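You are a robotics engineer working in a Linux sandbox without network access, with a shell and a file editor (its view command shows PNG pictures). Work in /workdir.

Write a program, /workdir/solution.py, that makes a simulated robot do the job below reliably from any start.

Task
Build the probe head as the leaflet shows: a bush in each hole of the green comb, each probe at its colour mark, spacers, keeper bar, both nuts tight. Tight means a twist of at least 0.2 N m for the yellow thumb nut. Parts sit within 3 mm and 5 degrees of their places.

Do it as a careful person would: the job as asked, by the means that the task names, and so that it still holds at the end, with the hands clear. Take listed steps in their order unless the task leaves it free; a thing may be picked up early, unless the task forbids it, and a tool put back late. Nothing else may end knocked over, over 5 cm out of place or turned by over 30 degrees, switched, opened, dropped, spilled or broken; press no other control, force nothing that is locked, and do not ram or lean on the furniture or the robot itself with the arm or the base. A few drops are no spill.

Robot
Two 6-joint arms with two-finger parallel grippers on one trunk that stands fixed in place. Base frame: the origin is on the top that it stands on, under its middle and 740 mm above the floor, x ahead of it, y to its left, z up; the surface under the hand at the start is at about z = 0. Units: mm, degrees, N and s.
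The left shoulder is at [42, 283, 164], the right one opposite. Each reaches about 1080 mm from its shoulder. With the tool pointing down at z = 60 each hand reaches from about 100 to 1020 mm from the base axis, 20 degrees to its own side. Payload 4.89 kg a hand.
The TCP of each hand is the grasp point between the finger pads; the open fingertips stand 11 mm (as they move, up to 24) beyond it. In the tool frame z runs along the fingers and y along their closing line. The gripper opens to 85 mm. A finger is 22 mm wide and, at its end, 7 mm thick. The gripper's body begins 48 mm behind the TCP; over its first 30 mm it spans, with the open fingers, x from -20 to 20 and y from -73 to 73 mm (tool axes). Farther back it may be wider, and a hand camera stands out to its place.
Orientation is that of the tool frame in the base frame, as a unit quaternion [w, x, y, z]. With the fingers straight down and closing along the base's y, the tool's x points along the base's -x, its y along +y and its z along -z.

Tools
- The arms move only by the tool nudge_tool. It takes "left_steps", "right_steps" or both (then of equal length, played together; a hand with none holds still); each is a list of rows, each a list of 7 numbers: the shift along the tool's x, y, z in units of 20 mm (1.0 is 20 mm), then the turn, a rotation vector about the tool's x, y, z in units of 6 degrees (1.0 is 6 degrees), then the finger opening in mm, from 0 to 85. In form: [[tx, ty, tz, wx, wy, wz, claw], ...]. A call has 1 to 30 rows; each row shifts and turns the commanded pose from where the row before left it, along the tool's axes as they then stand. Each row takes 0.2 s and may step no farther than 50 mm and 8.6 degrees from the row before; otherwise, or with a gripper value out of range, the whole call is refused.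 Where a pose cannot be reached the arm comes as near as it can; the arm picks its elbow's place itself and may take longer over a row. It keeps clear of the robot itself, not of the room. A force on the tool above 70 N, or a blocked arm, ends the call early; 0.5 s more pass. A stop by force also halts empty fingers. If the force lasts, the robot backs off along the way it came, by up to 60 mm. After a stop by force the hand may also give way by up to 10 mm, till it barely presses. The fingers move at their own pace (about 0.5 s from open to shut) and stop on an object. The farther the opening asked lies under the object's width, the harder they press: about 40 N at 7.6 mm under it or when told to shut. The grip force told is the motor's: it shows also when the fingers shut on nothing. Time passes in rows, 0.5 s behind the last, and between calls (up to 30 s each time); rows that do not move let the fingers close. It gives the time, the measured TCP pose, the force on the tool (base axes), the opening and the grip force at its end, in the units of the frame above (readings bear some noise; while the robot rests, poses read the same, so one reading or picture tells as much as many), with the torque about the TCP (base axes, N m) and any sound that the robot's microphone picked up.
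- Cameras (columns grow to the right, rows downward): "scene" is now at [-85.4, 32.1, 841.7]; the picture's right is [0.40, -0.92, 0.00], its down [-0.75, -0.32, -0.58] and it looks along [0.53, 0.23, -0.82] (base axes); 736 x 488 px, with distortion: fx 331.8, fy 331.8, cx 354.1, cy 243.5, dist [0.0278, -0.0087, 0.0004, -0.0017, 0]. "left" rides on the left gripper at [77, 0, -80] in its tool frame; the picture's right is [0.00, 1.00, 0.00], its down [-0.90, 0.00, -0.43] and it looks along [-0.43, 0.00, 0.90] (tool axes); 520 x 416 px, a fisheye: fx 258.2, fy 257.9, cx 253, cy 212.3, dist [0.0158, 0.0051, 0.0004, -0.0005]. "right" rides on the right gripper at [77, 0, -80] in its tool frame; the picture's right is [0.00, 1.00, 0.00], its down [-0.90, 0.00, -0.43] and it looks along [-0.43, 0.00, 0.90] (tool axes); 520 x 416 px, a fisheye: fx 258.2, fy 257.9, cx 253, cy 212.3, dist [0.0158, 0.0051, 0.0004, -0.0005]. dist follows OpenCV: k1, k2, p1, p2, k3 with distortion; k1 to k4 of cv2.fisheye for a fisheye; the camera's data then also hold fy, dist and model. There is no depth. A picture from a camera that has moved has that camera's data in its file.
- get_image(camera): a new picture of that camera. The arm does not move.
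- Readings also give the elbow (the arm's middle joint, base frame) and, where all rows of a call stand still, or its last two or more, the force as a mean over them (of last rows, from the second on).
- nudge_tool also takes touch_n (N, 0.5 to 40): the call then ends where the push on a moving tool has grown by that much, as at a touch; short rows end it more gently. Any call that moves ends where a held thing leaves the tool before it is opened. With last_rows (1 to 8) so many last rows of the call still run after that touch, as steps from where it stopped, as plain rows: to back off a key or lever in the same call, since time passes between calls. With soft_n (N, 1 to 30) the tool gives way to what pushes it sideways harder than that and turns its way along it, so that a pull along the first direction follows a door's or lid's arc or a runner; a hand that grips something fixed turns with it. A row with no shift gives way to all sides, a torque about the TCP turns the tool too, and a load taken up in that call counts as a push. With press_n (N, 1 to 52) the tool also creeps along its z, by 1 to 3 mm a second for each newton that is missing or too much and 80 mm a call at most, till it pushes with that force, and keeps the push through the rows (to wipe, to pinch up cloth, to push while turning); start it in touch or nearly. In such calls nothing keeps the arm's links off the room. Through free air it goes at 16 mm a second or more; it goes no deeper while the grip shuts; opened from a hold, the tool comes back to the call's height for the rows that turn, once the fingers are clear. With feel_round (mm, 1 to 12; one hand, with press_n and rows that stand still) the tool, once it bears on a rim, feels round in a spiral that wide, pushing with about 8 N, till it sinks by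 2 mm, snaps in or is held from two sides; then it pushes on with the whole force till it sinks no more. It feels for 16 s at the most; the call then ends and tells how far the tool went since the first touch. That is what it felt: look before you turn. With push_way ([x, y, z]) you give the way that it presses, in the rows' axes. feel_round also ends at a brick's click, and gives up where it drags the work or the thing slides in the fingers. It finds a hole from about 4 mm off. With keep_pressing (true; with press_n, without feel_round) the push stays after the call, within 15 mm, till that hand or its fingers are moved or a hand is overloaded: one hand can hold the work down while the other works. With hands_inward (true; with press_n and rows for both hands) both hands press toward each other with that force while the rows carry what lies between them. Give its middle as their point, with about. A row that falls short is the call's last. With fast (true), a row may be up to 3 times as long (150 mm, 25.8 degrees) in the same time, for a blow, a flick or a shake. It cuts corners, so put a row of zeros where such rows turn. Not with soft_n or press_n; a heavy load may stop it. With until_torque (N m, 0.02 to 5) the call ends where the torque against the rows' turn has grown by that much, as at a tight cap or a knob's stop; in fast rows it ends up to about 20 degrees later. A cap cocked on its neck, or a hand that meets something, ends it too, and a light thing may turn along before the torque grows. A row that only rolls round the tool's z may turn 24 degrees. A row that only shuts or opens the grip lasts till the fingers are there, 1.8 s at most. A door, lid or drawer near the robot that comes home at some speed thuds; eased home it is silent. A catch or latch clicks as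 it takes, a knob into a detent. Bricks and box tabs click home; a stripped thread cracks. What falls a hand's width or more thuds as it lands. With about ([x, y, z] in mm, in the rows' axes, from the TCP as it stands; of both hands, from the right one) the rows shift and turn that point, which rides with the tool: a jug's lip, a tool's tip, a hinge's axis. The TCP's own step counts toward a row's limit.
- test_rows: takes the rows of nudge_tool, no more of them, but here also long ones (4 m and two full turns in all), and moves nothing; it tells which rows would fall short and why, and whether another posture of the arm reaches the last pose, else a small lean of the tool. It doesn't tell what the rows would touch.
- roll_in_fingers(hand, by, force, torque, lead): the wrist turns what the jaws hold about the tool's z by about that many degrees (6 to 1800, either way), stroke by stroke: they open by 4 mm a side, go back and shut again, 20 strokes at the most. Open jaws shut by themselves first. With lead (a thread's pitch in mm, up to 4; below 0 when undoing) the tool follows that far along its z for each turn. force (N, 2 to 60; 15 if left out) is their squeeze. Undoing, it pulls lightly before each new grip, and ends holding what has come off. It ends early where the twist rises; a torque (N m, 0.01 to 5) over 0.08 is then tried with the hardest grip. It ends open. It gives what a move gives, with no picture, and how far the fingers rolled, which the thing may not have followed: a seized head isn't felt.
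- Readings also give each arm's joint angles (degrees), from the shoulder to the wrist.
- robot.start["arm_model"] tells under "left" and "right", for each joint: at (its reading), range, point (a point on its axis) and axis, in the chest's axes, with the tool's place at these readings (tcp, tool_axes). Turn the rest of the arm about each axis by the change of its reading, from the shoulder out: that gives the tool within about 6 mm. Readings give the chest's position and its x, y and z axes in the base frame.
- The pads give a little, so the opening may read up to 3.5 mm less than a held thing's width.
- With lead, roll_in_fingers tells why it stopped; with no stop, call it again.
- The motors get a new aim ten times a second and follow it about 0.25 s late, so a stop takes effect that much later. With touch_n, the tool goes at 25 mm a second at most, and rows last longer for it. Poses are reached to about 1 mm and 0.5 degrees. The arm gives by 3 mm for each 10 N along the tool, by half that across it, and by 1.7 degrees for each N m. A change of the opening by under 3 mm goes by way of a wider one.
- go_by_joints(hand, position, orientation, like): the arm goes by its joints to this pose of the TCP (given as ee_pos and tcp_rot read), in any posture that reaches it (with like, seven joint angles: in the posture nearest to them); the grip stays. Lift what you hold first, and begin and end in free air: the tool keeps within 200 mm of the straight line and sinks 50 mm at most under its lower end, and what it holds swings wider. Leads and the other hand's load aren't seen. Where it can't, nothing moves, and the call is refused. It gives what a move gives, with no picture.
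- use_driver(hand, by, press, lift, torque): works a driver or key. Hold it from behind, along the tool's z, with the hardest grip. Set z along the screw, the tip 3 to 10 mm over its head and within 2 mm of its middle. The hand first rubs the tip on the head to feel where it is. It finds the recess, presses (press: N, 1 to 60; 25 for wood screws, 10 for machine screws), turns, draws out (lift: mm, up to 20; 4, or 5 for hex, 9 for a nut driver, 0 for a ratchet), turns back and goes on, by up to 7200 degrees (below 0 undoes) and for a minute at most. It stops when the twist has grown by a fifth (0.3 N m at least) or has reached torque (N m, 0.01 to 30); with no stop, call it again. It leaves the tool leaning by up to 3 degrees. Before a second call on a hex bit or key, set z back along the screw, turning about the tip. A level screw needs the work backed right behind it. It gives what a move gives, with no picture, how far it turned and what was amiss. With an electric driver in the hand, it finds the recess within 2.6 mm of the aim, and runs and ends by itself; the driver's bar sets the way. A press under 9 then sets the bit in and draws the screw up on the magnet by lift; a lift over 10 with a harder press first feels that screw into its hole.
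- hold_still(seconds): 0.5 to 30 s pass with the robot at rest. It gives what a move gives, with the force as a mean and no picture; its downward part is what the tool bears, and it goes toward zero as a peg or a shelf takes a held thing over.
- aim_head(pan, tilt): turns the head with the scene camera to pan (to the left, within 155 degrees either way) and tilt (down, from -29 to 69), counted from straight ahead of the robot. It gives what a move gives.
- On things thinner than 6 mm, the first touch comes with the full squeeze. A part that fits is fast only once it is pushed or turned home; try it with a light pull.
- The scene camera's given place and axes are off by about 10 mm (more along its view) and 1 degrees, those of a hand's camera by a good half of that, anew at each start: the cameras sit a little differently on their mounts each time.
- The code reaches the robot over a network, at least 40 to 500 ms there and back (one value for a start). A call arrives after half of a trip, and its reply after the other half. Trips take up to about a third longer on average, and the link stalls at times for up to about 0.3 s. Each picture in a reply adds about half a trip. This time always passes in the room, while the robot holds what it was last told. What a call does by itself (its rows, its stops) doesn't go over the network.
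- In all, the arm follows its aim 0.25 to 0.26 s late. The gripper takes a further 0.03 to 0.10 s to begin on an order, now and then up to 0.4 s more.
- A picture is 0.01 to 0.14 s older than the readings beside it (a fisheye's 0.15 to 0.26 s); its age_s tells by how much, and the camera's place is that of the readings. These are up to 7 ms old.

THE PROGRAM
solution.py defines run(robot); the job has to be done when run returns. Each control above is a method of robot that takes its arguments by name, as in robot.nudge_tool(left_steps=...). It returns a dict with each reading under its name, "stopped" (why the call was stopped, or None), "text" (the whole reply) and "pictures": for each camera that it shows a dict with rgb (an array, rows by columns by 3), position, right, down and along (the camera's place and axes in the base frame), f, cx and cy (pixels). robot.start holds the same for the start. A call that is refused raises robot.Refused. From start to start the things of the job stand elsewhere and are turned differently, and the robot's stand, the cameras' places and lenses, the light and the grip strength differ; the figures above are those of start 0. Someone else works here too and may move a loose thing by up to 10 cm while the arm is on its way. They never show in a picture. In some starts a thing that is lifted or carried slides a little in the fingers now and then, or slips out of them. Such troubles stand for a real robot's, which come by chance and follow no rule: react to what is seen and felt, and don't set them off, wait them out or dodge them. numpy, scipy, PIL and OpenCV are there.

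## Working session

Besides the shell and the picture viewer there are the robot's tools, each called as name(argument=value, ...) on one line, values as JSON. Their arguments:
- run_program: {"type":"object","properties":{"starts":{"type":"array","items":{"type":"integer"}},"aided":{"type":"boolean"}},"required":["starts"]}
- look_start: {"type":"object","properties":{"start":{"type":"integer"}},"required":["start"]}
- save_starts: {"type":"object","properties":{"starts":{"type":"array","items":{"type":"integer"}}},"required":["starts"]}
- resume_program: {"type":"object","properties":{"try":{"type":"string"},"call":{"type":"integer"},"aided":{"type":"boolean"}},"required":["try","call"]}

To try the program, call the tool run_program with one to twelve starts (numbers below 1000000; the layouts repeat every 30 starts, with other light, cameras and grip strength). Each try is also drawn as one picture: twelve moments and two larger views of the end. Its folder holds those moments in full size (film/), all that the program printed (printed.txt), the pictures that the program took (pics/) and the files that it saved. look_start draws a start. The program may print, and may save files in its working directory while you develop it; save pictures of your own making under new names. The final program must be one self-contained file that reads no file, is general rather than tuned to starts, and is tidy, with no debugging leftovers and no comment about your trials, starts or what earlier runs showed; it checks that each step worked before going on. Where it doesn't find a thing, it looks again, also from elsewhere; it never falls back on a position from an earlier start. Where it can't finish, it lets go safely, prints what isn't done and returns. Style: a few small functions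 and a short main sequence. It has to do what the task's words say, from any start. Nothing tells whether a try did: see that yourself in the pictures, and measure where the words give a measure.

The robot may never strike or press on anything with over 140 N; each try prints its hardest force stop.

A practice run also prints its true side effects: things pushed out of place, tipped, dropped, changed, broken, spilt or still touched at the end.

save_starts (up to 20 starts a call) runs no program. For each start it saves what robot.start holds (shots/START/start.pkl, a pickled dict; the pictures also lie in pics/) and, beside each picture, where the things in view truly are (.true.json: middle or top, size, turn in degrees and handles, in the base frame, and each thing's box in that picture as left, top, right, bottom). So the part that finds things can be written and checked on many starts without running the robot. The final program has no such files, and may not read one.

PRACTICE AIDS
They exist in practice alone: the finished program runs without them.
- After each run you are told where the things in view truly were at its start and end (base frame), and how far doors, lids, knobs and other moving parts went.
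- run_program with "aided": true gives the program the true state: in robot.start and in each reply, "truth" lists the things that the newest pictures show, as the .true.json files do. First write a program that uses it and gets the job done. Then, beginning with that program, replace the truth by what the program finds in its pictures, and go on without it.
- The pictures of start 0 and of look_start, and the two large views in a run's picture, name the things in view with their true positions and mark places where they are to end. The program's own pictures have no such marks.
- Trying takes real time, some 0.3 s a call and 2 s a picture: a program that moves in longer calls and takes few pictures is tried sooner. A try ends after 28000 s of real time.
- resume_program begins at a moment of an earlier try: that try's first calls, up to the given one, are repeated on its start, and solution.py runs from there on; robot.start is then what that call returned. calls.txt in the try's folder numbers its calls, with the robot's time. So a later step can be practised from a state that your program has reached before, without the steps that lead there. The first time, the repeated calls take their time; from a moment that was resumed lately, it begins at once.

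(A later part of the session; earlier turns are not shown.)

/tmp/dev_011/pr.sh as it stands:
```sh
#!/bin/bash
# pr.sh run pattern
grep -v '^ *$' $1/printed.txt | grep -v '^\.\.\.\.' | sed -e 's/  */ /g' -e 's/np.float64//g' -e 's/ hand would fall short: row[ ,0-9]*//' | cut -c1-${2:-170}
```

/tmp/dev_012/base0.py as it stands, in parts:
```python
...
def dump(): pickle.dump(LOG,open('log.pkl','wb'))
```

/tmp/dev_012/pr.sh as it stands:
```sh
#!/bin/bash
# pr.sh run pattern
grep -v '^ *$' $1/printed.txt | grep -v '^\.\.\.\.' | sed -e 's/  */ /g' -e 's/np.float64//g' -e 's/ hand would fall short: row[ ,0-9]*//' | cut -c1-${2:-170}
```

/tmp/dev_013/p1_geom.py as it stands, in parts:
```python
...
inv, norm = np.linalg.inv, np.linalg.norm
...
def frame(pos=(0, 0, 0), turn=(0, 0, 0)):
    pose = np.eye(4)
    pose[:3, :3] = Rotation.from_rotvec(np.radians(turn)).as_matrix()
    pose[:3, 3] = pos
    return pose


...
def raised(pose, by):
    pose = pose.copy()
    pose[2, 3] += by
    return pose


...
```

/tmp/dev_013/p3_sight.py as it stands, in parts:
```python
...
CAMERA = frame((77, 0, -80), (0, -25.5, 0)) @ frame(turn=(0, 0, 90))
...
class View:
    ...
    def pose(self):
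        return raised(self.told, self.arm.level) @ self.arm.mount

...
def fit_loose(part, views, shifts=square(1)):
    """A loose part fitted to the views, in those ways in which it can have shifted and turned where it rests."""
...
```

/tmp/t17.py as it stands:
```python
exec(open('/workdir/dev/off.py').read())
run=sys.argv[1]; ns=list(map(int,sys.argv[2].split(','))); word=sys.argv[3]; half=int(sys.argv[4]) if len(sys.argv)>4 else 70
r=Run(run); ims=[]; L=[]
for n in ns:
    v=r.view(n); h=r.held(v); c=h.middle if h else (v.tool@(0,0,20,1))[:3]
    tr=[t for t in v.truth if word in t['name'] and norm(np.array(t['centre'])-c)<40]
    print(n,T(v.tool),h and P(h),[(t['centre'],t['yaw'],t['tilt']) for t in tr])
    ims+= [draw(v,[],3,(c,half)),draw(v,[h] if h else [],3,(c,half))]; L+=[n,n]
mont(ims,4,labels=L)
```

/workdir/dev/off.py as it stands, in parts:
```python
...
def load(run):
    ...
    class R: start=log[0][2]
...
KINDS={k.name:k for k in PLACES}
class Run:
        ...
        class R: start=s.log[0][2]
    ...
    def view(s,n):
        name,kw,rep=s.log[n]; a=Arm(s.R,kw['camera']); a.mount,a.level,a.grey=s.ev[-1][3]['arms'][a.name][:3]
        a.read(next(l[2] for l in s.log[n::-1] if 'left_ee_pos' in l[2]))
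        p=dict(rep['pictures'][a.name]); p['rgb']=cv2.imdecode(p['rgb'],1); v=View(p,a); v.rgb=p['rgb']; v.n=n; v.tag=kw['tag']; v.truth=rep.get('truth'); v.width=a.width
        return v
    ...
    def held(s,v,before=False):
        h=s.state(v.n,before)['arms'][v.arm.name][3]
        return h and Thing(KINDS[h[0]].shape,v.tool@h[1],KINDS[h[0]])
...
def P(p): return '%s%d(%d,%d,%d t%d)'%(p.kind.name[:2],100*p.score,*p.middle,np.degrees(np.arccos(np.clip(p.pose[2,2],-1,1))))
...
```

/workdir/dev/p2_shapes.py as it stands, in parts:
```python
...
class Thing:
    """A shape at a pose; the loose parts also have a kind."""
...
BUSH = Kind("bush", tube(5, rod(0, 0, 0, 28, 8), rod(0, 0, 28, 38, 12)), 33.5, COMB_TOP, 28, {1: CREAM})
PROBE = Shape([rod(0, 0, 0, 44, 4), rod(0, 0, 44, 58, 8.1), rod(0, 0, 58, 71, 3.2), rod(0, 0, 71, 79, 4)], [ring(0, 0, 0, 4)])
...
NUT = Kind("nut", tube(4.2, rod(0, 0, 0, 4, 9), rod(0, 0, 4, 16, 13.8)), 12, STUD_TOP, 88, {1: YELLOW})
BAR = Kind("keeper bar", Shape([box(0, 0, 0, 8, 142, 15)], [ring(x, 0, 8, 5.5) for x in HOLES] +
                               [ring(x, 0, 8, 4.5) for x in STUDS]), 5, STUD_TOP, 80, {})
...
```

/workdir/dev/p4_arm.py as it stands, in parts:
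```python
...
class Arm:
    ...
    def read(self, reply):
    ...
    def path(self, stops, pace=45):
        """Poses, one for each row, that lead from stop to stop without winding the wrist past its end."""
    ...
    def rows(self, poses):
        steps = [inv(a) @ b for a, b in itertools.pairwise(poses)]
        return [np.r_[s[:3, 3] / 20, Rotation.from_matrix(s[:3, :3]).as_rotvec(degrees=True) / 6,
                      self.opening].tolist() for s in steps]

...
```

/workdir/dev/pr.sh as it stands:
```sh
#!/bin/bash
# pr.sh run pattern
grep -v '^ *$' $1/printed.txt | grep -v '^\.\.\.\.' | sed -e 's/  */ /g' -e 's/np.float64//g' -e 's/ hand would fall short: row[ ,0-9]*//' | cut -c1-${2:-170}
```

View /tmp/a.png

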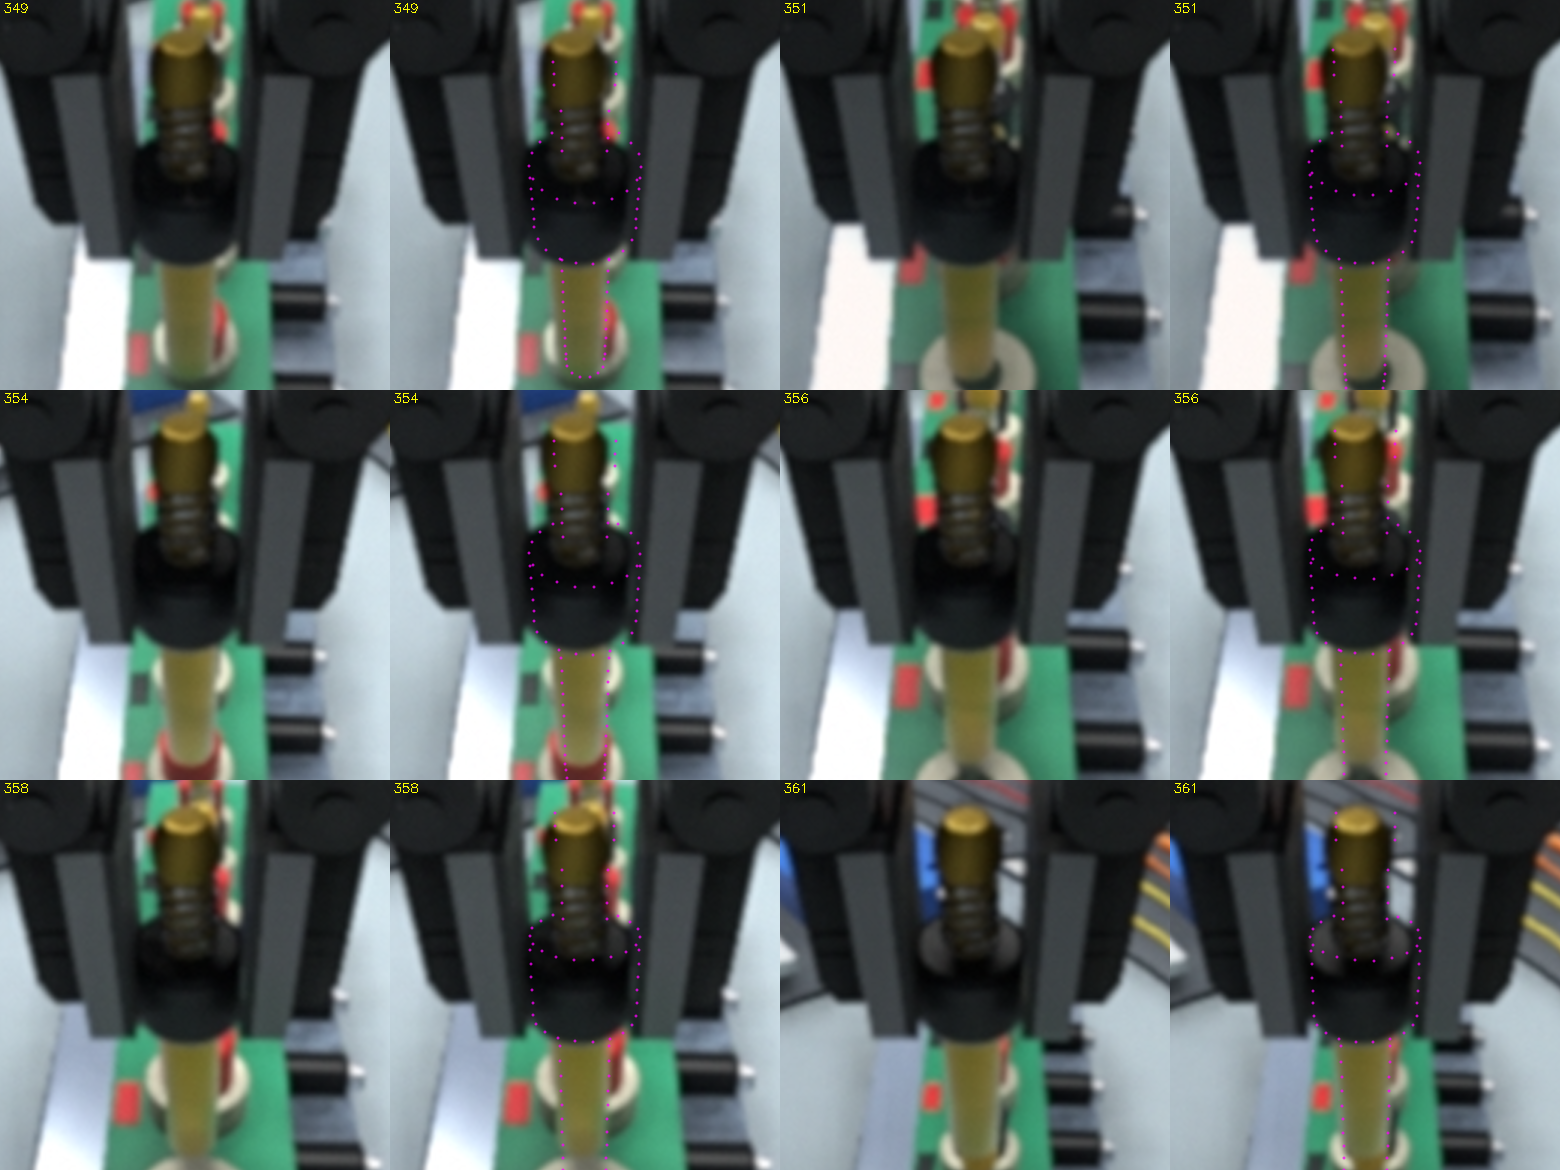

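```bash
cd /workdir; export OMP_NUM_THREADS=1; cat > /tmp/t18.py <<'E'
exec(open('/workdir/dev/off.py').read())
import os
W={'bush':'bush','red probe':'red contact','black probe':'black contact','spacer':'spacer','nut':'nut','keeper bar':'keeper'}
data=[]
for run in sorted(glob.glob('/workdir/runs/01[1234]_*')):
    run=os.path.basename(run); r=Run(run); cur=None
    for k,e in enumerate(r.ev):
        st=e[3]; h=st['arms'][st['arm']][3]
        if e[1]=='pick' and e[2]=='out' and h: cur=dict(run=run,n=e[0],kind=h[0],pose0=h[1],arm=st['arm'],looks=[]); data.append(cur)
        if e[1]=='look_at_held' and e[2]=='out' and h and cur:
            n=e[0]; rep=r.log[n][2]
            if r.log[n][0]!='get_image': continue
            pic=rep['pictures'][st['arm']]; v=None
            axes=Rotation.from_matrix(np.transpose([pic[key] for key in ("right","down","along")]))
            tool=raised(frame(pic['position'],axes.as_rotvec(degrees=True)),r.ev[-1][3]['arms'][st['arm']][1])@inv(CAMERA)
            kind=KINDS[h[0]]; c=(tool@h[1]@(0,0,kind.length/2,1))[:3]
            tr=[t for t in rep['truth'] if W[h[0]] in t['name'] and 'board' not in t['name'] and norm(np.array(t['centre'])-c)<25]
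            tr=min(tr,key=lambda t:norm(np.array(t['centre'])-c)) if tr else None
            cur['looks'].append(dict(n=n,tool=tool,est=h[1],score=h[2],truth=tr))
pickle.dump(data,open('/tmp/held.pkl','wb'))
def tl(p): return np.degrees(np.arccos(np.clip(abs(p[2,2]),0,1)))
tot=collections=__import__('collections').Counter()
for d in data:
    kind=KINDS[d['kind']]; rows=[]; flag=False
    for l in d['looks']:
        if not l['truth']: continue
        tt=l['truth']['tilt']; tt=min(tt,180-tt); p0=l['tool']@d['pose0']; p1=l['tool']@l['est']; R=l['tool'][:3,:3].T
        e0=R@(np.array(l['truth']['centre'])-(p0@(0,0,kind.length/2,1))[:3]); e1=R@(np.array(l['truth']['centre'])-(p1@(0,0,kind.length/2,1))[:3])
        rows.append('#%d t%d/%d/%d d(%.0f,%.0f)/(%.0f,%.0f) s%.2f'%(l['n'],tt,tl(p0),tl(p1),e0[0],e0[2],e1[0],e1[2],l['score']))
        flag|=abs(tt-tl(p0))>3 or abs(tt-tl(p1))>3 or norm(e0[[0,2]])>2.8 or norm(e1[[0,2]])>2.8
    tot[d['kind']]+=1
    if flag: print(d['run'],d['kind'],'|',' | '.join(rows[:1]+rows[1:][-1:]))
print(tot)
E
python /tmp/t18.py
```

```text
011_start0 keeper bar | #506 t4/0/1 d(1,-1)/(1,-0) s0.67 | #512 t1/3/0 d(1,-1)/(0,0) s0.87
011_start1 bush | #153 t1/0/0 d(1,-2)/(5,-4) s0.48 | #155 t1/0/0 d(1,-2)/(5,-4) s0.45
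011_start10 bush | #76 t1/0/0 d(-3,1)/(-3,2) s0.57 | #82 t1/0/0 d(-3,1)/(-3,3) s0.59
011_start10 black probe | #359 t3/0/0 d(1,-13)/(1,-14) s0.16
011_start12 red probe | #310 t2/0/0 d(1,-11)/(1,-12) s0.15
011_start15 bush | #77 t1/0/0 d(3,0)/(3,-1) s0.60 | #81 t1/0/0 d(3,0)/(3,-2) s0.57
011_start15 bush | #100 t0/0/0 d(3,-0)/(3,-1) s0.63 | #104 t1/0/0 d(2,-0)/(2,-1) s0.60
011_start15 bush | #124 t1/0/0 d(3,-0)/(3,-1) s0.62 | #128 t1/0/0 d(3,1)/(3,-1) s0.59
011_start15 bush | #148 t1/0/0 d(3,0)/(3,-1) s0.58 | #152 t1/0/0 d(2,0)/(2,-1) s0.57
011_start15 bush | #171 t0/0/0 d(3,-1)/(2,-2) s0.48 | #177 t1/0/0 d(3,-0)/(2,-1) s0.48
011_start15 red probe | #240 t0/0/0 d(2,0)/(2,-1) s0.36 | #246 t0/0/0 d(2,-0)/(2,-1) s0.36
011_start15 red probe | #293 t4/1/1 d(2,-12)/(2,-12) s0.09 | #301 t5/0/0 d(2,-12)/(2,-13) s0.14
011_start6 bush | #108 t2/0/0 d(-2,-3)/(-1,-6) s0.11 | #112 t2/0/0 d(-2,-3)/(1,-17) s0.21
011_start6 bush | #139 t0/0/0 d(-0,-0)/(-1,0) s0.48 | #169 t25/0/0 d(-8,-4)/(-8,-5) s0.28
011_start6 bush | #272 t1/0/0 d(0,-0)/(0,-0) s0.42 | #286 t10/0/0 d(-4,-1)/(-4,1) s0.20
011_start6 bush | #345 t1/0/0 d(-0,0)/(-0,1) s0.55 | #359 t6/0/0 d(-2,-3)/(-2,-2) s0.26
011_start6 bush | #473 t1/0/0 d(-1,-0)/(-1,1) s0.47 | #487 t28/0/0 d(-8,-3)/(-8,-10) s0.18
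011_start6 bush | #545 t3/0/0 d(-2,0)/(-2,1) s0.22 | #587 t21/0/0 d(-7,-2)/(-7,2) s0.19
011_start6 bush | #673 t4/1/1 d(1,1)/(0,-1) s0.48 | #679 t3/0/0 d(1,0)/(1,-1) s0.50
012_start1 bush | #181 t76/81/75 d(1,1)/(1,-0) s0.55
012_start11 bush | #173 t6/0/5 d(-1,-1)/(1,-0) s0.47 | #178 t2/5/0 d(-1,-1)/(1,-1) s0.48
012_start11 red probe | #351 t0/0/0 d(-1,-1)/(-1,-0) s0.32 | #361 t0/0/0 d(-1,0)/(-1,1) s0.35
012_start12 red probe | #262 t0/0/0 d(1,0)/(1,0) s0.45 | #269 t6/5/0 d(1,-1)/(-1,-0) s0.37
012_start12 red probe | #289 t0/0/0 d(0,0)/(0,0) s0.36 | #299 t0/0/6 d(0,0)/(-1,1) s0.39
012_start12 red probe | #321 t1/0/0 d(-0,-0)/(-0,-1) s0.35 | #331 t1/0/5 d(1,0)/(-1,0) s0.40
012_start12 black probe | #352 t1/0/0 d(0,-0)/(0,-0) s0.29 | #362 t1/0/0 d(1,0)/(1,-0) s0.33
012_start12 black probe | #380 t0/0/0 d(1,-1)/(1,-1) s0.34 | #389 t6/6/0 d(0,-1)/(-1,-1) s0.30
012_start12 black probe | #410 t0/0/0 d(0,-1)/(0,-1) s0.29 | #420 t6/6/6 d(-0,-1)/(1,-1) s0.47
012_start12 spacer | #529 t1/0/0 d(-0,10)/(-5,6) s0.32 | #534 t1/0/0 d(0,10)/(-5,6) s0.30
012_start12 nut | #586 t1/0/0 d(-0,1)/(-0,1) s0.45 | #590 t5/5/0 d(-0,1)/(-1,1) s0.44
012_start15 bush | #52 t1/0/0 d(2,1)/(2,-1) s0.59 | #54 t1/0/0 d(3,1)/(3,-1) s0.64
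012_start15 bush | #100 t1/0/0 d(2,-0)/(2,-1) s0.61 | #104 t2/0/0 d(3,-0)/(3,-1) s0.59
012_start15 bush | #124 t0/0/0 d(3,0)/(3,-1) s0.54 | #130 t0/0/0 d(3,1)/(3,-1) s0.61
012_start15 bush | #150 t0/0/0 d(3,1)/(3,-1) s0.53 | #154 t0/0/0 d(3,1)/(3,-1) s0.56
012_start15 bush | #173 t1/0/0 d(2,-1)/(2,-1) s0.47 | #179 t1/0/0 d(3,-1)/(3,-1) s0.48
012_start15 red probe | #288 t1/0/0 d(2,0)/(2,-0) s0.43 | #295 t6/5/0 d(1,0)/(-0,-0) s0.37
012_start15 black probe | #364 t0/0/0 d(1,-0)/(1,-0) s0.39 | #371 t6/6/0 d(1,-0)/(-0,-1) s0.31
012_start15 keeper bar | #453 t0/0/0 d(2,1)/(1,1) s0.81 | #481 t1/0/1 d(1,0)/(0,1) s0.91
012_start15 nut | #589 t10/0/6 d(2,-0)/(2,-1) s0.63
012_start2 red probe | #283 t1/0/0 d(1,-1)/(1,-1) s0.41 | #293 t0/0/0 d(1,-0)/(0,-1) s0.44
012_start6 bush | #210 t2/0/6 d(-1,-0)/(-1,-0) s0.63 | #229 t19/5/0 d(-2,-5)/(-2,-6) s0.63
012_start6 red probe | #308 t0/0/0 d(-1,-0)/(-1,0) s0.28 | #317 t6/6/6 d(-1,0)/(-0,1) s0.29
012_start9 black probe | #359 t0/0/5 d(-1,0)/(1,1) s0.45 | #384 t8/23/11 d(1,-5)/(1,-1) s0.42
012_start9 nut | #644 t0/0/0 d(2,-1)/(2,-2) s0.69 | #646 t0/0/0 d(2,-1)/(2,-2) s0.73
012_start9 nut | #672 t37/0/0 d(-1,-3)/(-0,-2) s0.46
013_start1 bush | #53 t1/0/0 d(-2,1)/(-2,2) s0.59 | #57 t1/0/0 d(-2,1)/(-2,2) s0.60
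013_start10 bush | #79 t1/0/0 d(-1,1)/(-1,2) s0.55 | #81 t1/0/0 d(-2,1)/(-2,2) s0.58
013_start10 red probe | #292 t0/0/0 d(0,0)/(0,-0) s0.46 | #304 t0/0/0 d(1,-0)/(1,-1) s0.42
013_start13 bush | #87 t1/0/0 d(-1,0)/(-0,1) s0.62 | #89 t1/0/0 d(-2,-2)/(-1,1) s0.60
013_start14 bush | #226 t6/0/0 d(2,0)/(3,-0) s0.45 | #251 t1/23/0 d(6,-3)/(2,-2) s0.44
013_start14 red probe | #360 t0/0/0 d(-0,-1)/(-0,-0) s0.42 | #372 t0/0/0 d(-1,-0)/(-1,1) s0.40
013_start14 black probe | #437 t0/0/0 d(-1,-0)/(0,0) s0.44 | #449 t6/6/6 d(-1,-0)/(-1,1) s0.47
013_start15 bush | #52 t0/0/0 d(3,1)/(3,-1) s0.59 | #56 t0/0/0 d(3,1)/(3,-1) s0.66
013_start15 bush | #99 t1/0/0 d(2,1)/(2,0) s0.55 | #113 t0/5/0 d(4,-3)/(3,-2) s0.58
013_start15 bush | #133 t1/0/0 d(3,0)/(3,-1) s0.48 | #137 t1/0/0 d(3,0)/(3,-1) s0.58
013_start15 bush | #156 t0/0/0 d(2,0)/(2,-1) s0.49 | #160 t0/0/0 d(3,-0)/(3,-2) s0.57
013_start15 black probe | #350 t1/0/0 d(2,-1)/(2,-1) s0.43 | #359 t6/6/0 d(2,-1)/(0,-2) s0.32
013_start15 keeper bar | #490 t2/0/0 d(2,1)/(1,1) s0.81 | #506 t1/2/0 d(2,0)/(1,0) s0.85
013_start15 nut | #634 t11/0/5 d(3,-0)/(2,-0) s0.66
013_start17 black probe | #359 t1/0/6 d(3,-1)/(3,-1) s0.39 | #371 t1/0/0 d(3,-0)/(1,-1) s0.37
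013_start18 black probe | #332 t1/0/0 d(-1,-0)/(-1,-0) s0.41 | #339 t6/5/0 d(-1,-0)/(0,1) s0.42
013_start18 black probe | #359 t1/0/0 d(-2,-0)/(-1,1) s0.40 | #368 t6/5/0 d(-2,0)/(-0,1) s0.40
013_start18 keeper bar | #444 t0/0/0 d(0,4)/(0,1) s0.59 | #460 t0/0/0 d(1,4)/(1,0) s0.88
013_start18 nut | #593 t0/0/6 d(-0,0)/(0,0) s0.70
013_start3 black probe | #344 t0/0/0 d(1,0)/(1,0) s0.36 | #375 t4/18/0 d(3,-3)/(1,-2) s0.45
013_start5 bush | #166 t2/0/5 d(2,-4)/(1,-2) s0.53 | #170 t4/6/0 d(2,-4)/(2,-2) s0.49
013_start6 bush | #87 t1/0/11 d(-1,-0)/(3,2) s0.52 | #112 t10/12/0 d(-0,-5)/(6,-2) s0.57
013_start6 bush | #267 t0/0/5 d(-0,0)/(-1,-1) s0.56 | #274 t6/6/0 d(0,0)/(-1,-1) s0.76
013_start6 red probe | #329 t1/0/0 d(-0,-0)/(-0,0) s0.33 | #341 t1/0/0 d(-1,-1)/(-0,-0) s0.34
013_start6 red probe | #360 t1/0/0 d(-1,9)/(-4,7) s0.31 | #373 t6/5/11 d(-1,8)/(-3,6) s0.36
013_start6 red probe | #394 t0/0/0 d(-0,-1)/(-0,-0) s0.34 | #406 t0/0/0 d(-0,2)/(-0,2) s0.33
013_start6 black probe | #472 t0/0/0 d(-1,-0)/(-1,-0) s0.41 | #484 t0/0/0 d(-0,-0)/(-0,-0) s0.37
013_start8 bush | #105 t0/0/0 d(-2,1)/(-2,2) s0.56 | #109 t0/0/0 d(-1,1)/(-1,2) s0.59
013_start8 red probe | #285 t1/0/0 d(1,0)/(1,-0) s0.34 | #298 t5/5/5 d(1,0)/(0,0) s0.45
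013_start8 red probe | #318 t0/0/0 d(0,-1)/(0,-1) s0.33 | #330 t0/0/0 d(-1,-0)/(-0,-0) s0.36
014_start1 bush | #153 t21/0/12 d(5,9)/(1,5) s0.59 | #160 t2/18/0 d(5,9)/(0,3) s0.71
014_start1 bush | #209 t1/0/5 d(1,1)/(-0,-0) s0.71 | #216 t6/6/0 d(1,0)/(-0,-1) s0.79
014_start1 red probe | #280 t1/0/0 d(-0,6)/(-2,4) s0.34 | #284 t1/0/0 d(0,6)/(-2,4) s0.32
014_start1 black probe | #347 t0/0/0 d(-0,1)/(-0,1) s0.36 | #359 t0/0/0 d(-0,1)/(-1,0) s0.40
014_start1 black probe | #379 t1/0/5 d(0,4)/(-0,3) s0.37 | #384 t5/5/0 d(-1,4)/(-1,3) s0.34
014_start1 keeper bar | #520 t4/0/0 d(1,1)/(0,1) s0.75 | #528 t4/0/0 d(1,1)/(1,0) s0.81
014_start30 black probe | #344 t0/0/0 d(-1,0)/(-1,0) s0.33 | #356 t0/0/0 d(-2,0)/(-1,1) s0.36
014_start32 black probe | #327 t0/0/0 d(-1,0)/(-1,0) s0.34 | #337 t0/0/0 d(-2,0)/(-1,1) s0.40
014_start32 black probe | #377 t0/0/0 d(-1,-0)/(-1,0) s0.48 | #387 t0/0/0 d(-0,-0)/(0,-0) s0.39
014_start37 black probe | #351 t0/0/0 d(1,0)/(1,-0) s0.43 | #363 t0/0/0 d(2,-0)/(2,-1) s0.38
014_start37 nut | #637 t0/0/6 d(2,0)/(1,0) s0.66
014_start39 bush | #237 t0/0/0 d(2,-3)/(3,-1) s0.66 | #241 t0/0/0 d(1,-3)/(2,-2) s0.57
014_start39 spacer | #443 t0/0/6 d(-0,5)/(-3,4) s0.37 | #448 t6/5/0 d(-1,5)/(-3,4) s0.33
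014_start41 bush | #87 t1/0/0 d(-2,-0)/(-2,1) s0.53 | #89 t0/0/0 d(-2,0)/(-2,2) s0.56
014_start41 bush | #110 t2/0/0 d(-2,0)/(-2,1) s0.54 | #114 t2/0/0 d(-3,1)/(-2,1) s0.53
014_start41 bush | #181 t6/0/5 d(-3,-0)/(-1,1) s0.50 | #187 t1/6/0 d(-3,-1)/(-1,0) s0.53
014_start41 red probe | #296 t0/0/0 d(-1,-1)/(-1,-1) s0.37 | #306 t0/0/0 d(-1,-1)/(-1,-1) s0.41
014_start42 keeper bar | #569 t1/0/0 d(-2,-1)/(-0,0) s0.74 | #608 t0/0/0 d(-2,-2)/(-0,-0) s0.77
014_start45 red probe | #226 t0/0/0 d(1,0)/(1,0) s0.35 | #235 t6/6/0 d(2,-0)/(-0,-1) s0.42
014_start45 black probe | #299 t1/0/0 d(2,1)/(2,0) s0.16 | #306 t6/6/0 d(2,-0)/(0,-0) s0.28
014_start45 black probe | #349 t0/0/0 d(1,0)/(1,0) s0.17 | #361 t18/18/0 d(1,-0)/(-3,0) s0.23
014_start46 bush | #179 t1/0/6 d(0,0)/(-1,-1) s0.60 | #196 t24/6/0 d(2,-8)/(-1,-10) s0.65
014_start46 bush | #331 t2/0/12 d(-1,-1)/(-1,-3) s0.65 | #348 t9/18/0 d(2,1)/(-0,-2) s0.72
014_start48 black probe | #298 t0/0/5 d(-1,0)/(1,1) s0.39 | #308 t0/0/0 d(-1,0)/(0,1) s0.37
014_start48 black probe | #327 t0/0/0 d(-1,-1)/(-1,-1) s0.37 | #337 t6/5/0 d(-1,-1)/(1,0) s0.43
014_start48 black probe | #356 t0/0/0 d(-1,-1)/(-1,-1) s0.38 | #368 t0/0/0 d(-1,-0)/(0,1) s0.36
014_start49 bush | #169 t79/81/75 d(1,-0)/(1,-2) s0.49
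014_start49 red probe | #309 t0/0/0 d(-0,-0)/(-0,-1) s0.36 | #324 t0/0/0 d(-0,-1)/(0,-0) s0.38
014_start49 black probe | #387 t1/0/0 d(-0,-1)/(-0,-1) s0.35 | #397 t0/0/0 d(1,-1)/(1,-1) s0.42
014_start6 bush | #202 t1/0/11 d(-0,-0)/(3,2) s0.67 | #209 t12/12/0 d(-0,1)/(3,3) s0.76
014_start6 black probe | #355 t0/0/0 d(0,-1)/(0,-0) s0.41 | #367 t0/0/0 d(0,-0)/(0,0) s0.35
Counter({'bush': 279, 'red probe': 111, 'black probe': 105, 'nut': 83, 'spacer': 77, 'keeper bar': 34})
```

```bash
cd /workdir; export OMP_NUM_THREADS=1; rm -f /tmp/a.png; python /tmp/t17.py 014_start39 642,708,714,729,735,827 "nut" 65; cp /tmp/a.png /tmp/b.png;  python /tmp/t17.py 014_start41 596,602,609 "nut" 65; dev/pr.sh runs/014_start39 230 | grep -v "test \[" | awk '/^ #834/{p=1} p' | head -24
```

```text
642 [147. 116. 185.] yaw 44 p -0 l 0 nu0(146,116,165 t0) [([145.0, 115.0, 163.0], -57.0, 0)]
708 [ 278. -270.   34.] yaw -80 p -10 l -0 None []
714 [171. -16. 185.] yaw 60 p -10 l -0 nu0(171,-16,165 t11) []
729 [172. -23.  29.] yaw -52 p -0 l 0 None []
735 [332. 292. 185.] yaw 44 p -0 l -0 nu0(331,290,165 t0) []
827 [331. 291. 185.] yaw 44 p 0 l 0 nu0(331,291,165 t12) []
596 [ 268. -264.   30.] yaw -105 p -0 l 0 None []
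602 [401. 121. 185.] yaw -12 p -1 l 0 nu0(400,120,164 t12) []
609 [392. 122. 133.] yaw -12 p 12 l 0 nu0(396,121,112 t0) []
 #834 1752s ['insert'] nudge z 117.9 [0.1 0. 0.8] the right tool went since the first touch: [-0.6, -1.7, -8.6] | stopped in row 5 (right hand): it sank and bears again, or is held from two sides; the commanded pose is now the mea
 #835 1806s ['screw_down'] roll_ z 128.1 [-0.6 0.1 0.5] fingers rolled: 680.0 | strokes: 5 | stopped: the grip shut on nothing
 #836 1809s ['screw_down'] roll_ z 128.1 [-0.8 0.1 -0.1] fingers rolled: 0.0 | strokes: 0 | stopped: the jaws are shut, and hold nothing
 #837 1811s ['screw_down'] roll_ z 128.1 [ 0.5 -0.1 0.3] fingers rolled: 0.0 | strokes: 0 | stopped: the jaws are shut, and hold nothing
 #838 1814s ['screw_down'] roll_ z 128.1 [ 0.2 -0.7 0.2] fingers rolled: 0.0 | strokes: 0 | stopped: the jaws are shut, and hold nothing
#838 1814s screw_down ('[321. 285.3 128.4] yaw 83 p 9.9 l -7.6', [-128]) 
#841 1817s inspect nut [330.8 290.9 85.3] t0 s0.47 
#841 1817s screw_again (128, (-2.7061201547397644))
 #845 1831s ['screw_down'] roll_ z 115.0 [1.3 0.2 0.7] fingers rolled: 90.0 | strokes: 2
 #846 1845s ['screw_down'] roll_ z 114.9 [ 0.8 -0.5 -1.1] fingers rolled: 90.0 | strokes: 2
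 #847 1858s ['screw_down'] roll_ z 114.8 [ 0.4 -0.8 0.9] fingers rolled: 90.0 | strokes: 2
 #848 1877s ['screw_down'] roll_ z 114.5 [ 0.8 -0.8 -0.4] fingers rolled: 90.0 | strokes: 2
#848 1877s screw_down ('[330.3 290.5 114.8] yaw -61 p 0.1 l -0.4', [-128]) 
#850 1879s inspect nut [329.7 289.5 85. ] t0 s0.45 
#850 1879s screw_again (128, (-2.955323647197716))
 #854 1896s ['screw_down'] roll_ z 114.4 [ 0.3 -0.4 0.9] fingers rolled: 90.0 | strokes: 2
 #855 1910s ['screw_down'] roll_ z 114.6 [ 0.7 -0.7 -0.7] fingers rolled: 90.0 | strokes: 2
 #856 1923s ['screw_down'] roll_ z 114.7 [-0.2 0.4 -0.9] fingers rolled: 90.0 | strokes: 2
 #857 1943s ['screw_down'] roll_ z 114.7 [ 0.6 0.4 -0.5] fingers rolled: 90.0 | strokes: 2
#857 1943s screw_down ('[329.8 291.5 115. ] yaw -61 p 0.4 l 0.2', [-128]) 
#859 1945s inspect nut [329.9 289.8 84.5] t0 s0.44 
#859 1945s screw_again (128, (-3.457031334483702))
 #863 1961s ['screw_down'] roll_ z 115.0 [ 0.5 -0.2 -0.8] fingers rolled: 90.0 | strokes: 2
 #864 1975s ['screw_down'] roll_ z 115.1 [-0.6 -0.1 0.3] fingers rolled: 90.0 | strokes: 2
```

View /tmp/b.png

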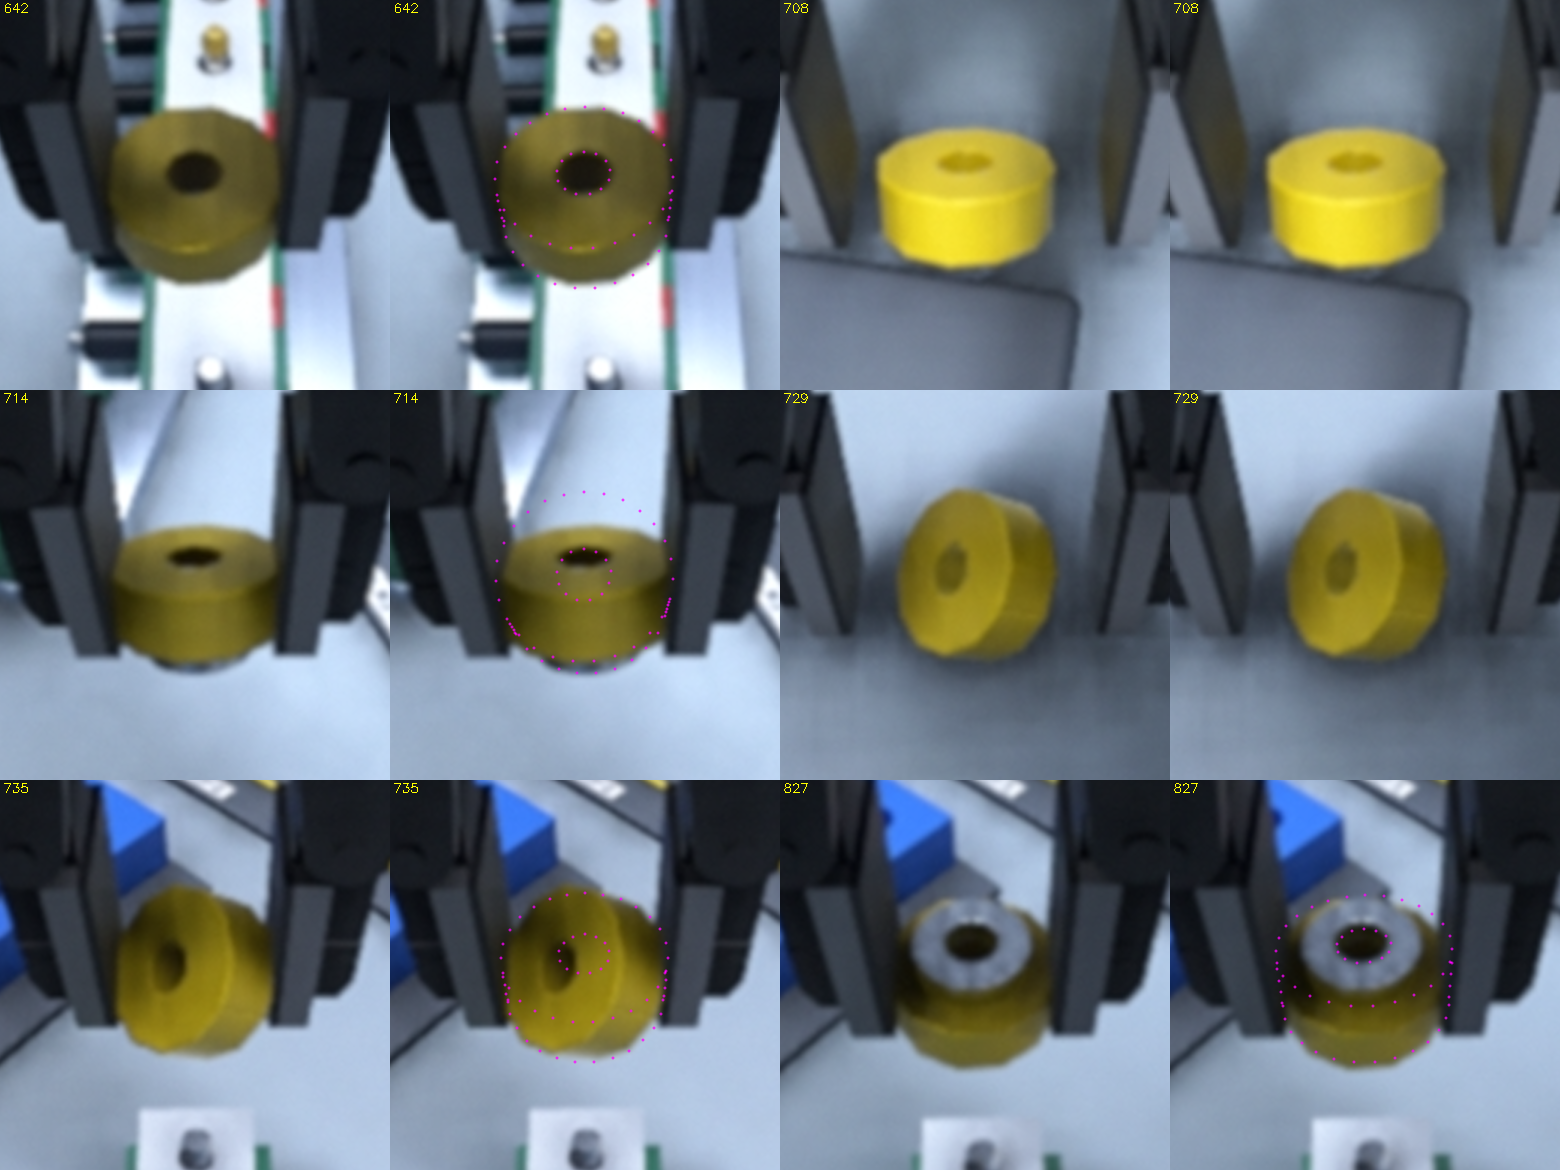

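View /tmp/a.png

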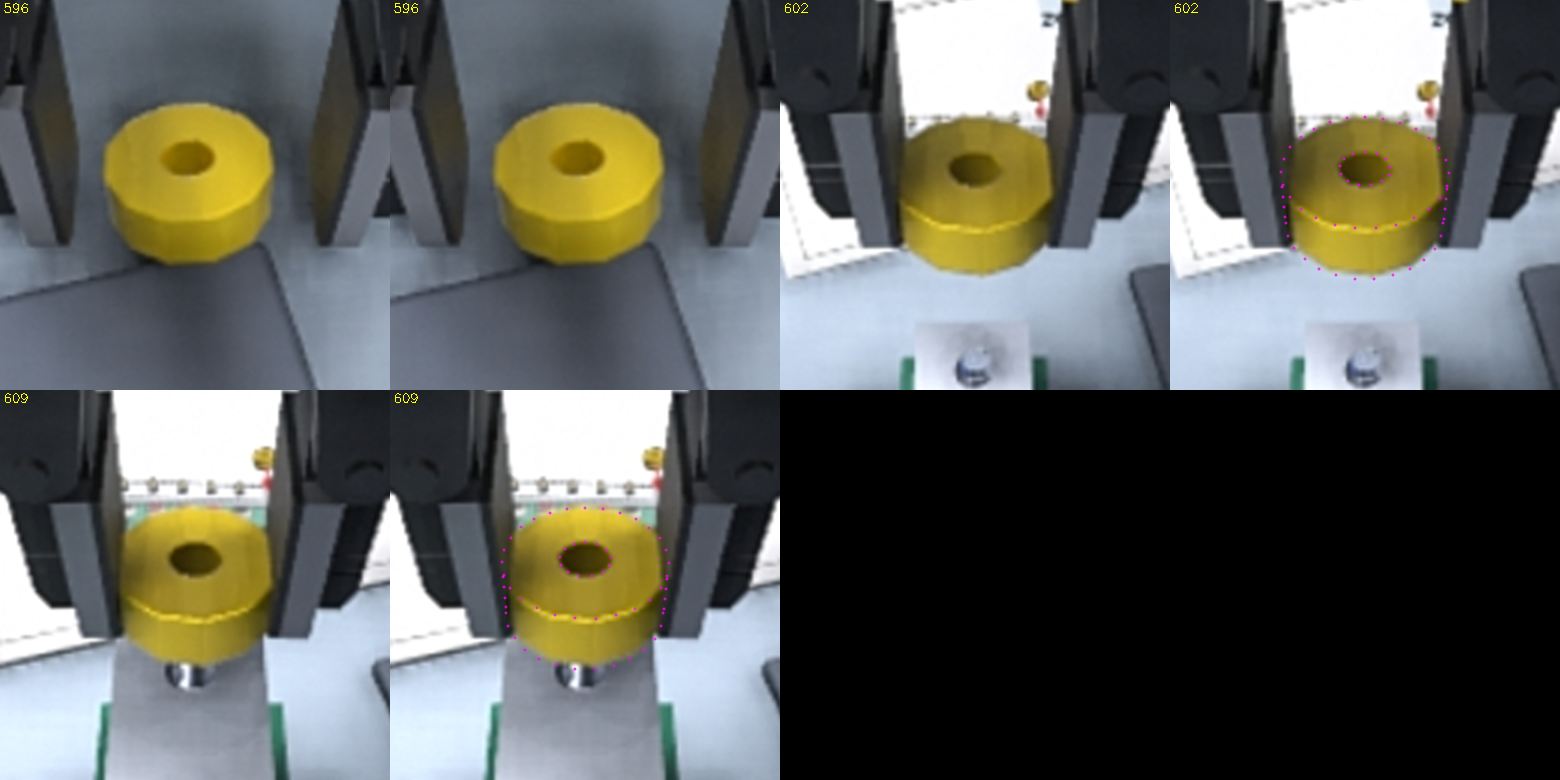

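```bash
cd /workdir; export OMP_NUM_THREADS=1; cat > /tmp/t19.py <<'E'
exec(open('/workdir/dev/off.py').read())
import os
S={}
for run in sorted(glob.glob('/workdir/runs/01[234]_*')):
    run=os.path.basename(run); r=Run(run); s=int(run.split('start')[1])%30
    for l in r.log:
        for t in l[2].get('truth') or []:
            if 'nut' in t['name'] and t['centre'][2]<30: S.setdefault(s,{}).setdefault((round(t['centre'][0]/12),round(t['centre'][1]/12)),(run[:3],t['centre'],t['tilt']))
    for e in r.ev:
        if e[1]=='survey' and e[2]=='out':
            ps=[p for p in e[3]['parts'] if p[0]=='nut']
            if ps: print(run,[P(Thing(NUT.shape,p[1],NUT,p[2])) for p in ps]); break
for s in sorted(S): print(s,list(S[s].values()))
E
python /tmp/t19.py
```

```text
012_start10 ['nu71(246,-242,11 t0)']
012_start11 ['nu81(275,-220,18 t0)', 'nu69(268,-267,10 t0)']
012_start12 ['nu81(295,-324,18 t0)', 'nu78(158,-257,10 t0)']
012_start15 ['nu81(183,-100,10 t0)', 'nu71(247,-48,11 t0)']
012_start19 ['nu81(157,-289,9 t0)', 'nu78(85,-82,10 t0)']
012_start2 ['nu44(526,481,13 t83)', 'nu33(524,452,13 t75)']
012_start5 ['nu77(297,-111,18 t0)']
012_start6 ['nu75(238,-325,18 t0)', 'nu63(167,-250,18 t0)']
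012_start9 ['nu80(146,-203,10 t0)', 'nu48(279,-266,9 t0)']
013_start10 ['nu69(247,-242,11 t0)']
013_start13 ['nu81(332,-178,18 t0)', 'nu79(301,-249,18 t0)']
013_start14 ['nu79(221,-20,9 t0)']
013_start15 ['nu80(183,-101,10 t0)', 'nu68(247,-48,11 t0)']
013_start17 ['nu73(265,-186,18 t0)', 'nu44(242,-124,13 t91)']
013_start18 ['nu80(108,-150,10 t0)', 'nu79(206,-277,9 t0)']
013_start3 ['nu77(197,-187,10 t0)', 'nu77(265,-262,18 t0)']
013_start4 ['nu80(317,-280,18 t0)', 'nu75(236,-250,10 t0)']
013_start5 ['nu75(297,-111,19 t0)']
013_start6 ['nu81(239,-326,18 t0)', 'nu71(167,-250,18 t0)']
013_start8 ['nu78(237,-265,10 t0)', 'nu52(247,-187,10 t0)']
014_start1 ['nu76(224,-252,18 t0)', 'nu75(213,-342,18 t0)']
014_start30 ['nu80(269,-209,18 t0)', 'nu76(234,-152,10 t0)']
014_start32 ['nu81(172,-197,10 t0)', 'nu78(140,-110,10 t0)']
014_start37 ['nu77(150,-248,10 t0)', 'nu77(243,-329,10 t0)']
014_start39 ['nu78(147,-204,9 t0)', 'nu48(280,-266,9 t0)']
014_start41 ['nu80(275,-219,18 t0)', 'nu68(267,-266,10 t0)']
014_start42 ['nu83(295,-324,18 t0)', 'nu78(158,-257,9 t0)']
014_start45 ['nu72(181,-99,10 t0)', 'nu59(245,-47,10 t0)']
014_start46 ['nu80(341,-141,18 t0)', 'nu75(269,-56,18 t0)']
014_start48 ['nu80(108,-150,9 t0)', 'nu75(206,-277,10 t0)']
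014_start49 ['nu81(157,-289,9 t0)', 'nu75(85,-82,10 t0)']
014_start6 ['nu83(238,-325,18 t0)', 'nu70(166,-250,18 t0)']
0 [('014', [235.0, -152.0, 8.0], 0)]
1 [('014', [225.0, -253.0, 16.0], 0), ('014', [214.0, -343.0, 16.0], 0), ('014', [109.0, -24.0, 8.0], 0)]
2 [('012', [141.0, -110.0, 8.0], 0), ('012', [173.0, -197.0, 8.0], 0), ('012', [210.0, -161.0, 28.0], 0), ('012', [209.0, -159.0, 12.0], 0), ('014', [150.0, -19.0, 13.0], 0), ('014', [170.0, -20.0, 12.0], 1)]
3 [('013', [198.0, -188.0, 8.0], 0)]
5 [('013', [334.0, -195.0, 16.0], 0), ('013', [277.0, -299.0, 8.0], 0)]
6 [('012', [168.0, -250.0, 16.0], 0)]
7 [('014', [150.0, -248.0, 8.0], 0), ('014', [243.0, -329.0, 8.0], 0), ('014', [189.0, -40.0, 14.0], 6), ('014', [243.0, -330.0, 8.0], 0)]
9 [('012', [147.0, -204.0, 8.0], 0), ('012', [279.0, -265.0, 11.0], 36), ('012', [170.0, -140.0, 27.0], 0), ('012', [178.0, -133.0, 8.0], 0), ('014', [151.0, -21.0, 8.0], 0)]
12 [('012', [159.0, -257.0, 8.0], 0), ('012', [296.0, -324.0, 16.0], 0), ('012', [159.0, -258.0, 22.0], 0), ('012', [170.0, -140.0, 28.0], 0), ('014', [153.0, -21.0, 14.0], 0)]
13 [('013', [332.0, -179.0, 16.0], 0)]
15 [('012', [247.0, -49.0, 9.0], 9), ('012', [182.0, -101.0, 8.0], 0), ('012', [151.0, 19.0, 28.0], 10), ('012', [148.0, 18.0, 14.0], 4), ('013', [168.0, -23.0, 16.0], 6)]
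16 [('014', [270.0, -56.0, 16.0], 0), ('014', [342.0, -141.0, 16.0], 0)]
18 [('013', [110.0, -149.0, 8.0], 0), ('013', [207.0, -277.0, 8.0], 0), ('013', [110.0, -20.0, 14.0], 6)]
19 [('012', [86.0, -83.0, 8.0], 0)]
```

```bash
cd /workdir; export OMP_NUM_THREADS=1; cat > /tmp/t20.py <<'E'
exec(open('/workdir/dev/off.py').read())
# cache: reference view + later views of every hold
data=pickle.load(open('/tmp/held.pkl','rb')); part=int(sys.argv[1]); out=[]; r=None
def light(v):
    v.arm=copy.copy(v.arm); v.arm.robot=None; v.truth=None
    return dict(told=v.told,level=v.arm.level,mount=v.arm.mount,n=v.n)
runs=sorted({d['run'] for d in data if d['run'][:3] in ('012','013','014')})[part::2]
for run in runs:
    r=Run(run)
    for d in [d for d in data if d['run']==run and d['looks']]:
        kind=KINDS[d['kind']]; ns=[n for n in r.pics if n<d['n']][-2:]; vs=[r.view(n) for n in ns]
        k=next(i for i in range(d['n'],0,-1) if r.log[i][0]=='nudge_tool' and r.log[i][1][d['arm']+'_steps'][-1][-1]>0)
        a=copy.copy(vs[0].arm); a.read(r.log[k][2]); pose=a.pose@d['pose0']
        seated=pose[2,2]>.99 and (kind.shape is PROBE or kind is BUSH and 9<pose[2,3]<12 or pose[2,3]>20 and kind is not BAR)
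        p=fit_loose(Thing(kind.head if seated else kind.shape,pose,kind),vs)
        out.append(dict(d,ref=ns[-1],part=p.pose,seated=seated,score=p.score))
pickle.dump(out,open(f'/tmp/held{part}.pkl','wb'))
E
(python /tmp/t20.py 0 & python /tmp/t20.py 1; wait); ls -la /tmp/held?.pkl
```

```text
-rw-r--r-- 1 agent agent 548182 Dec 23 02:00 /tmp/held0.pkl
-rw-r--r-- 1 agent agent 549312 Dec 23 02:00 /tmp/held1.pkl
```

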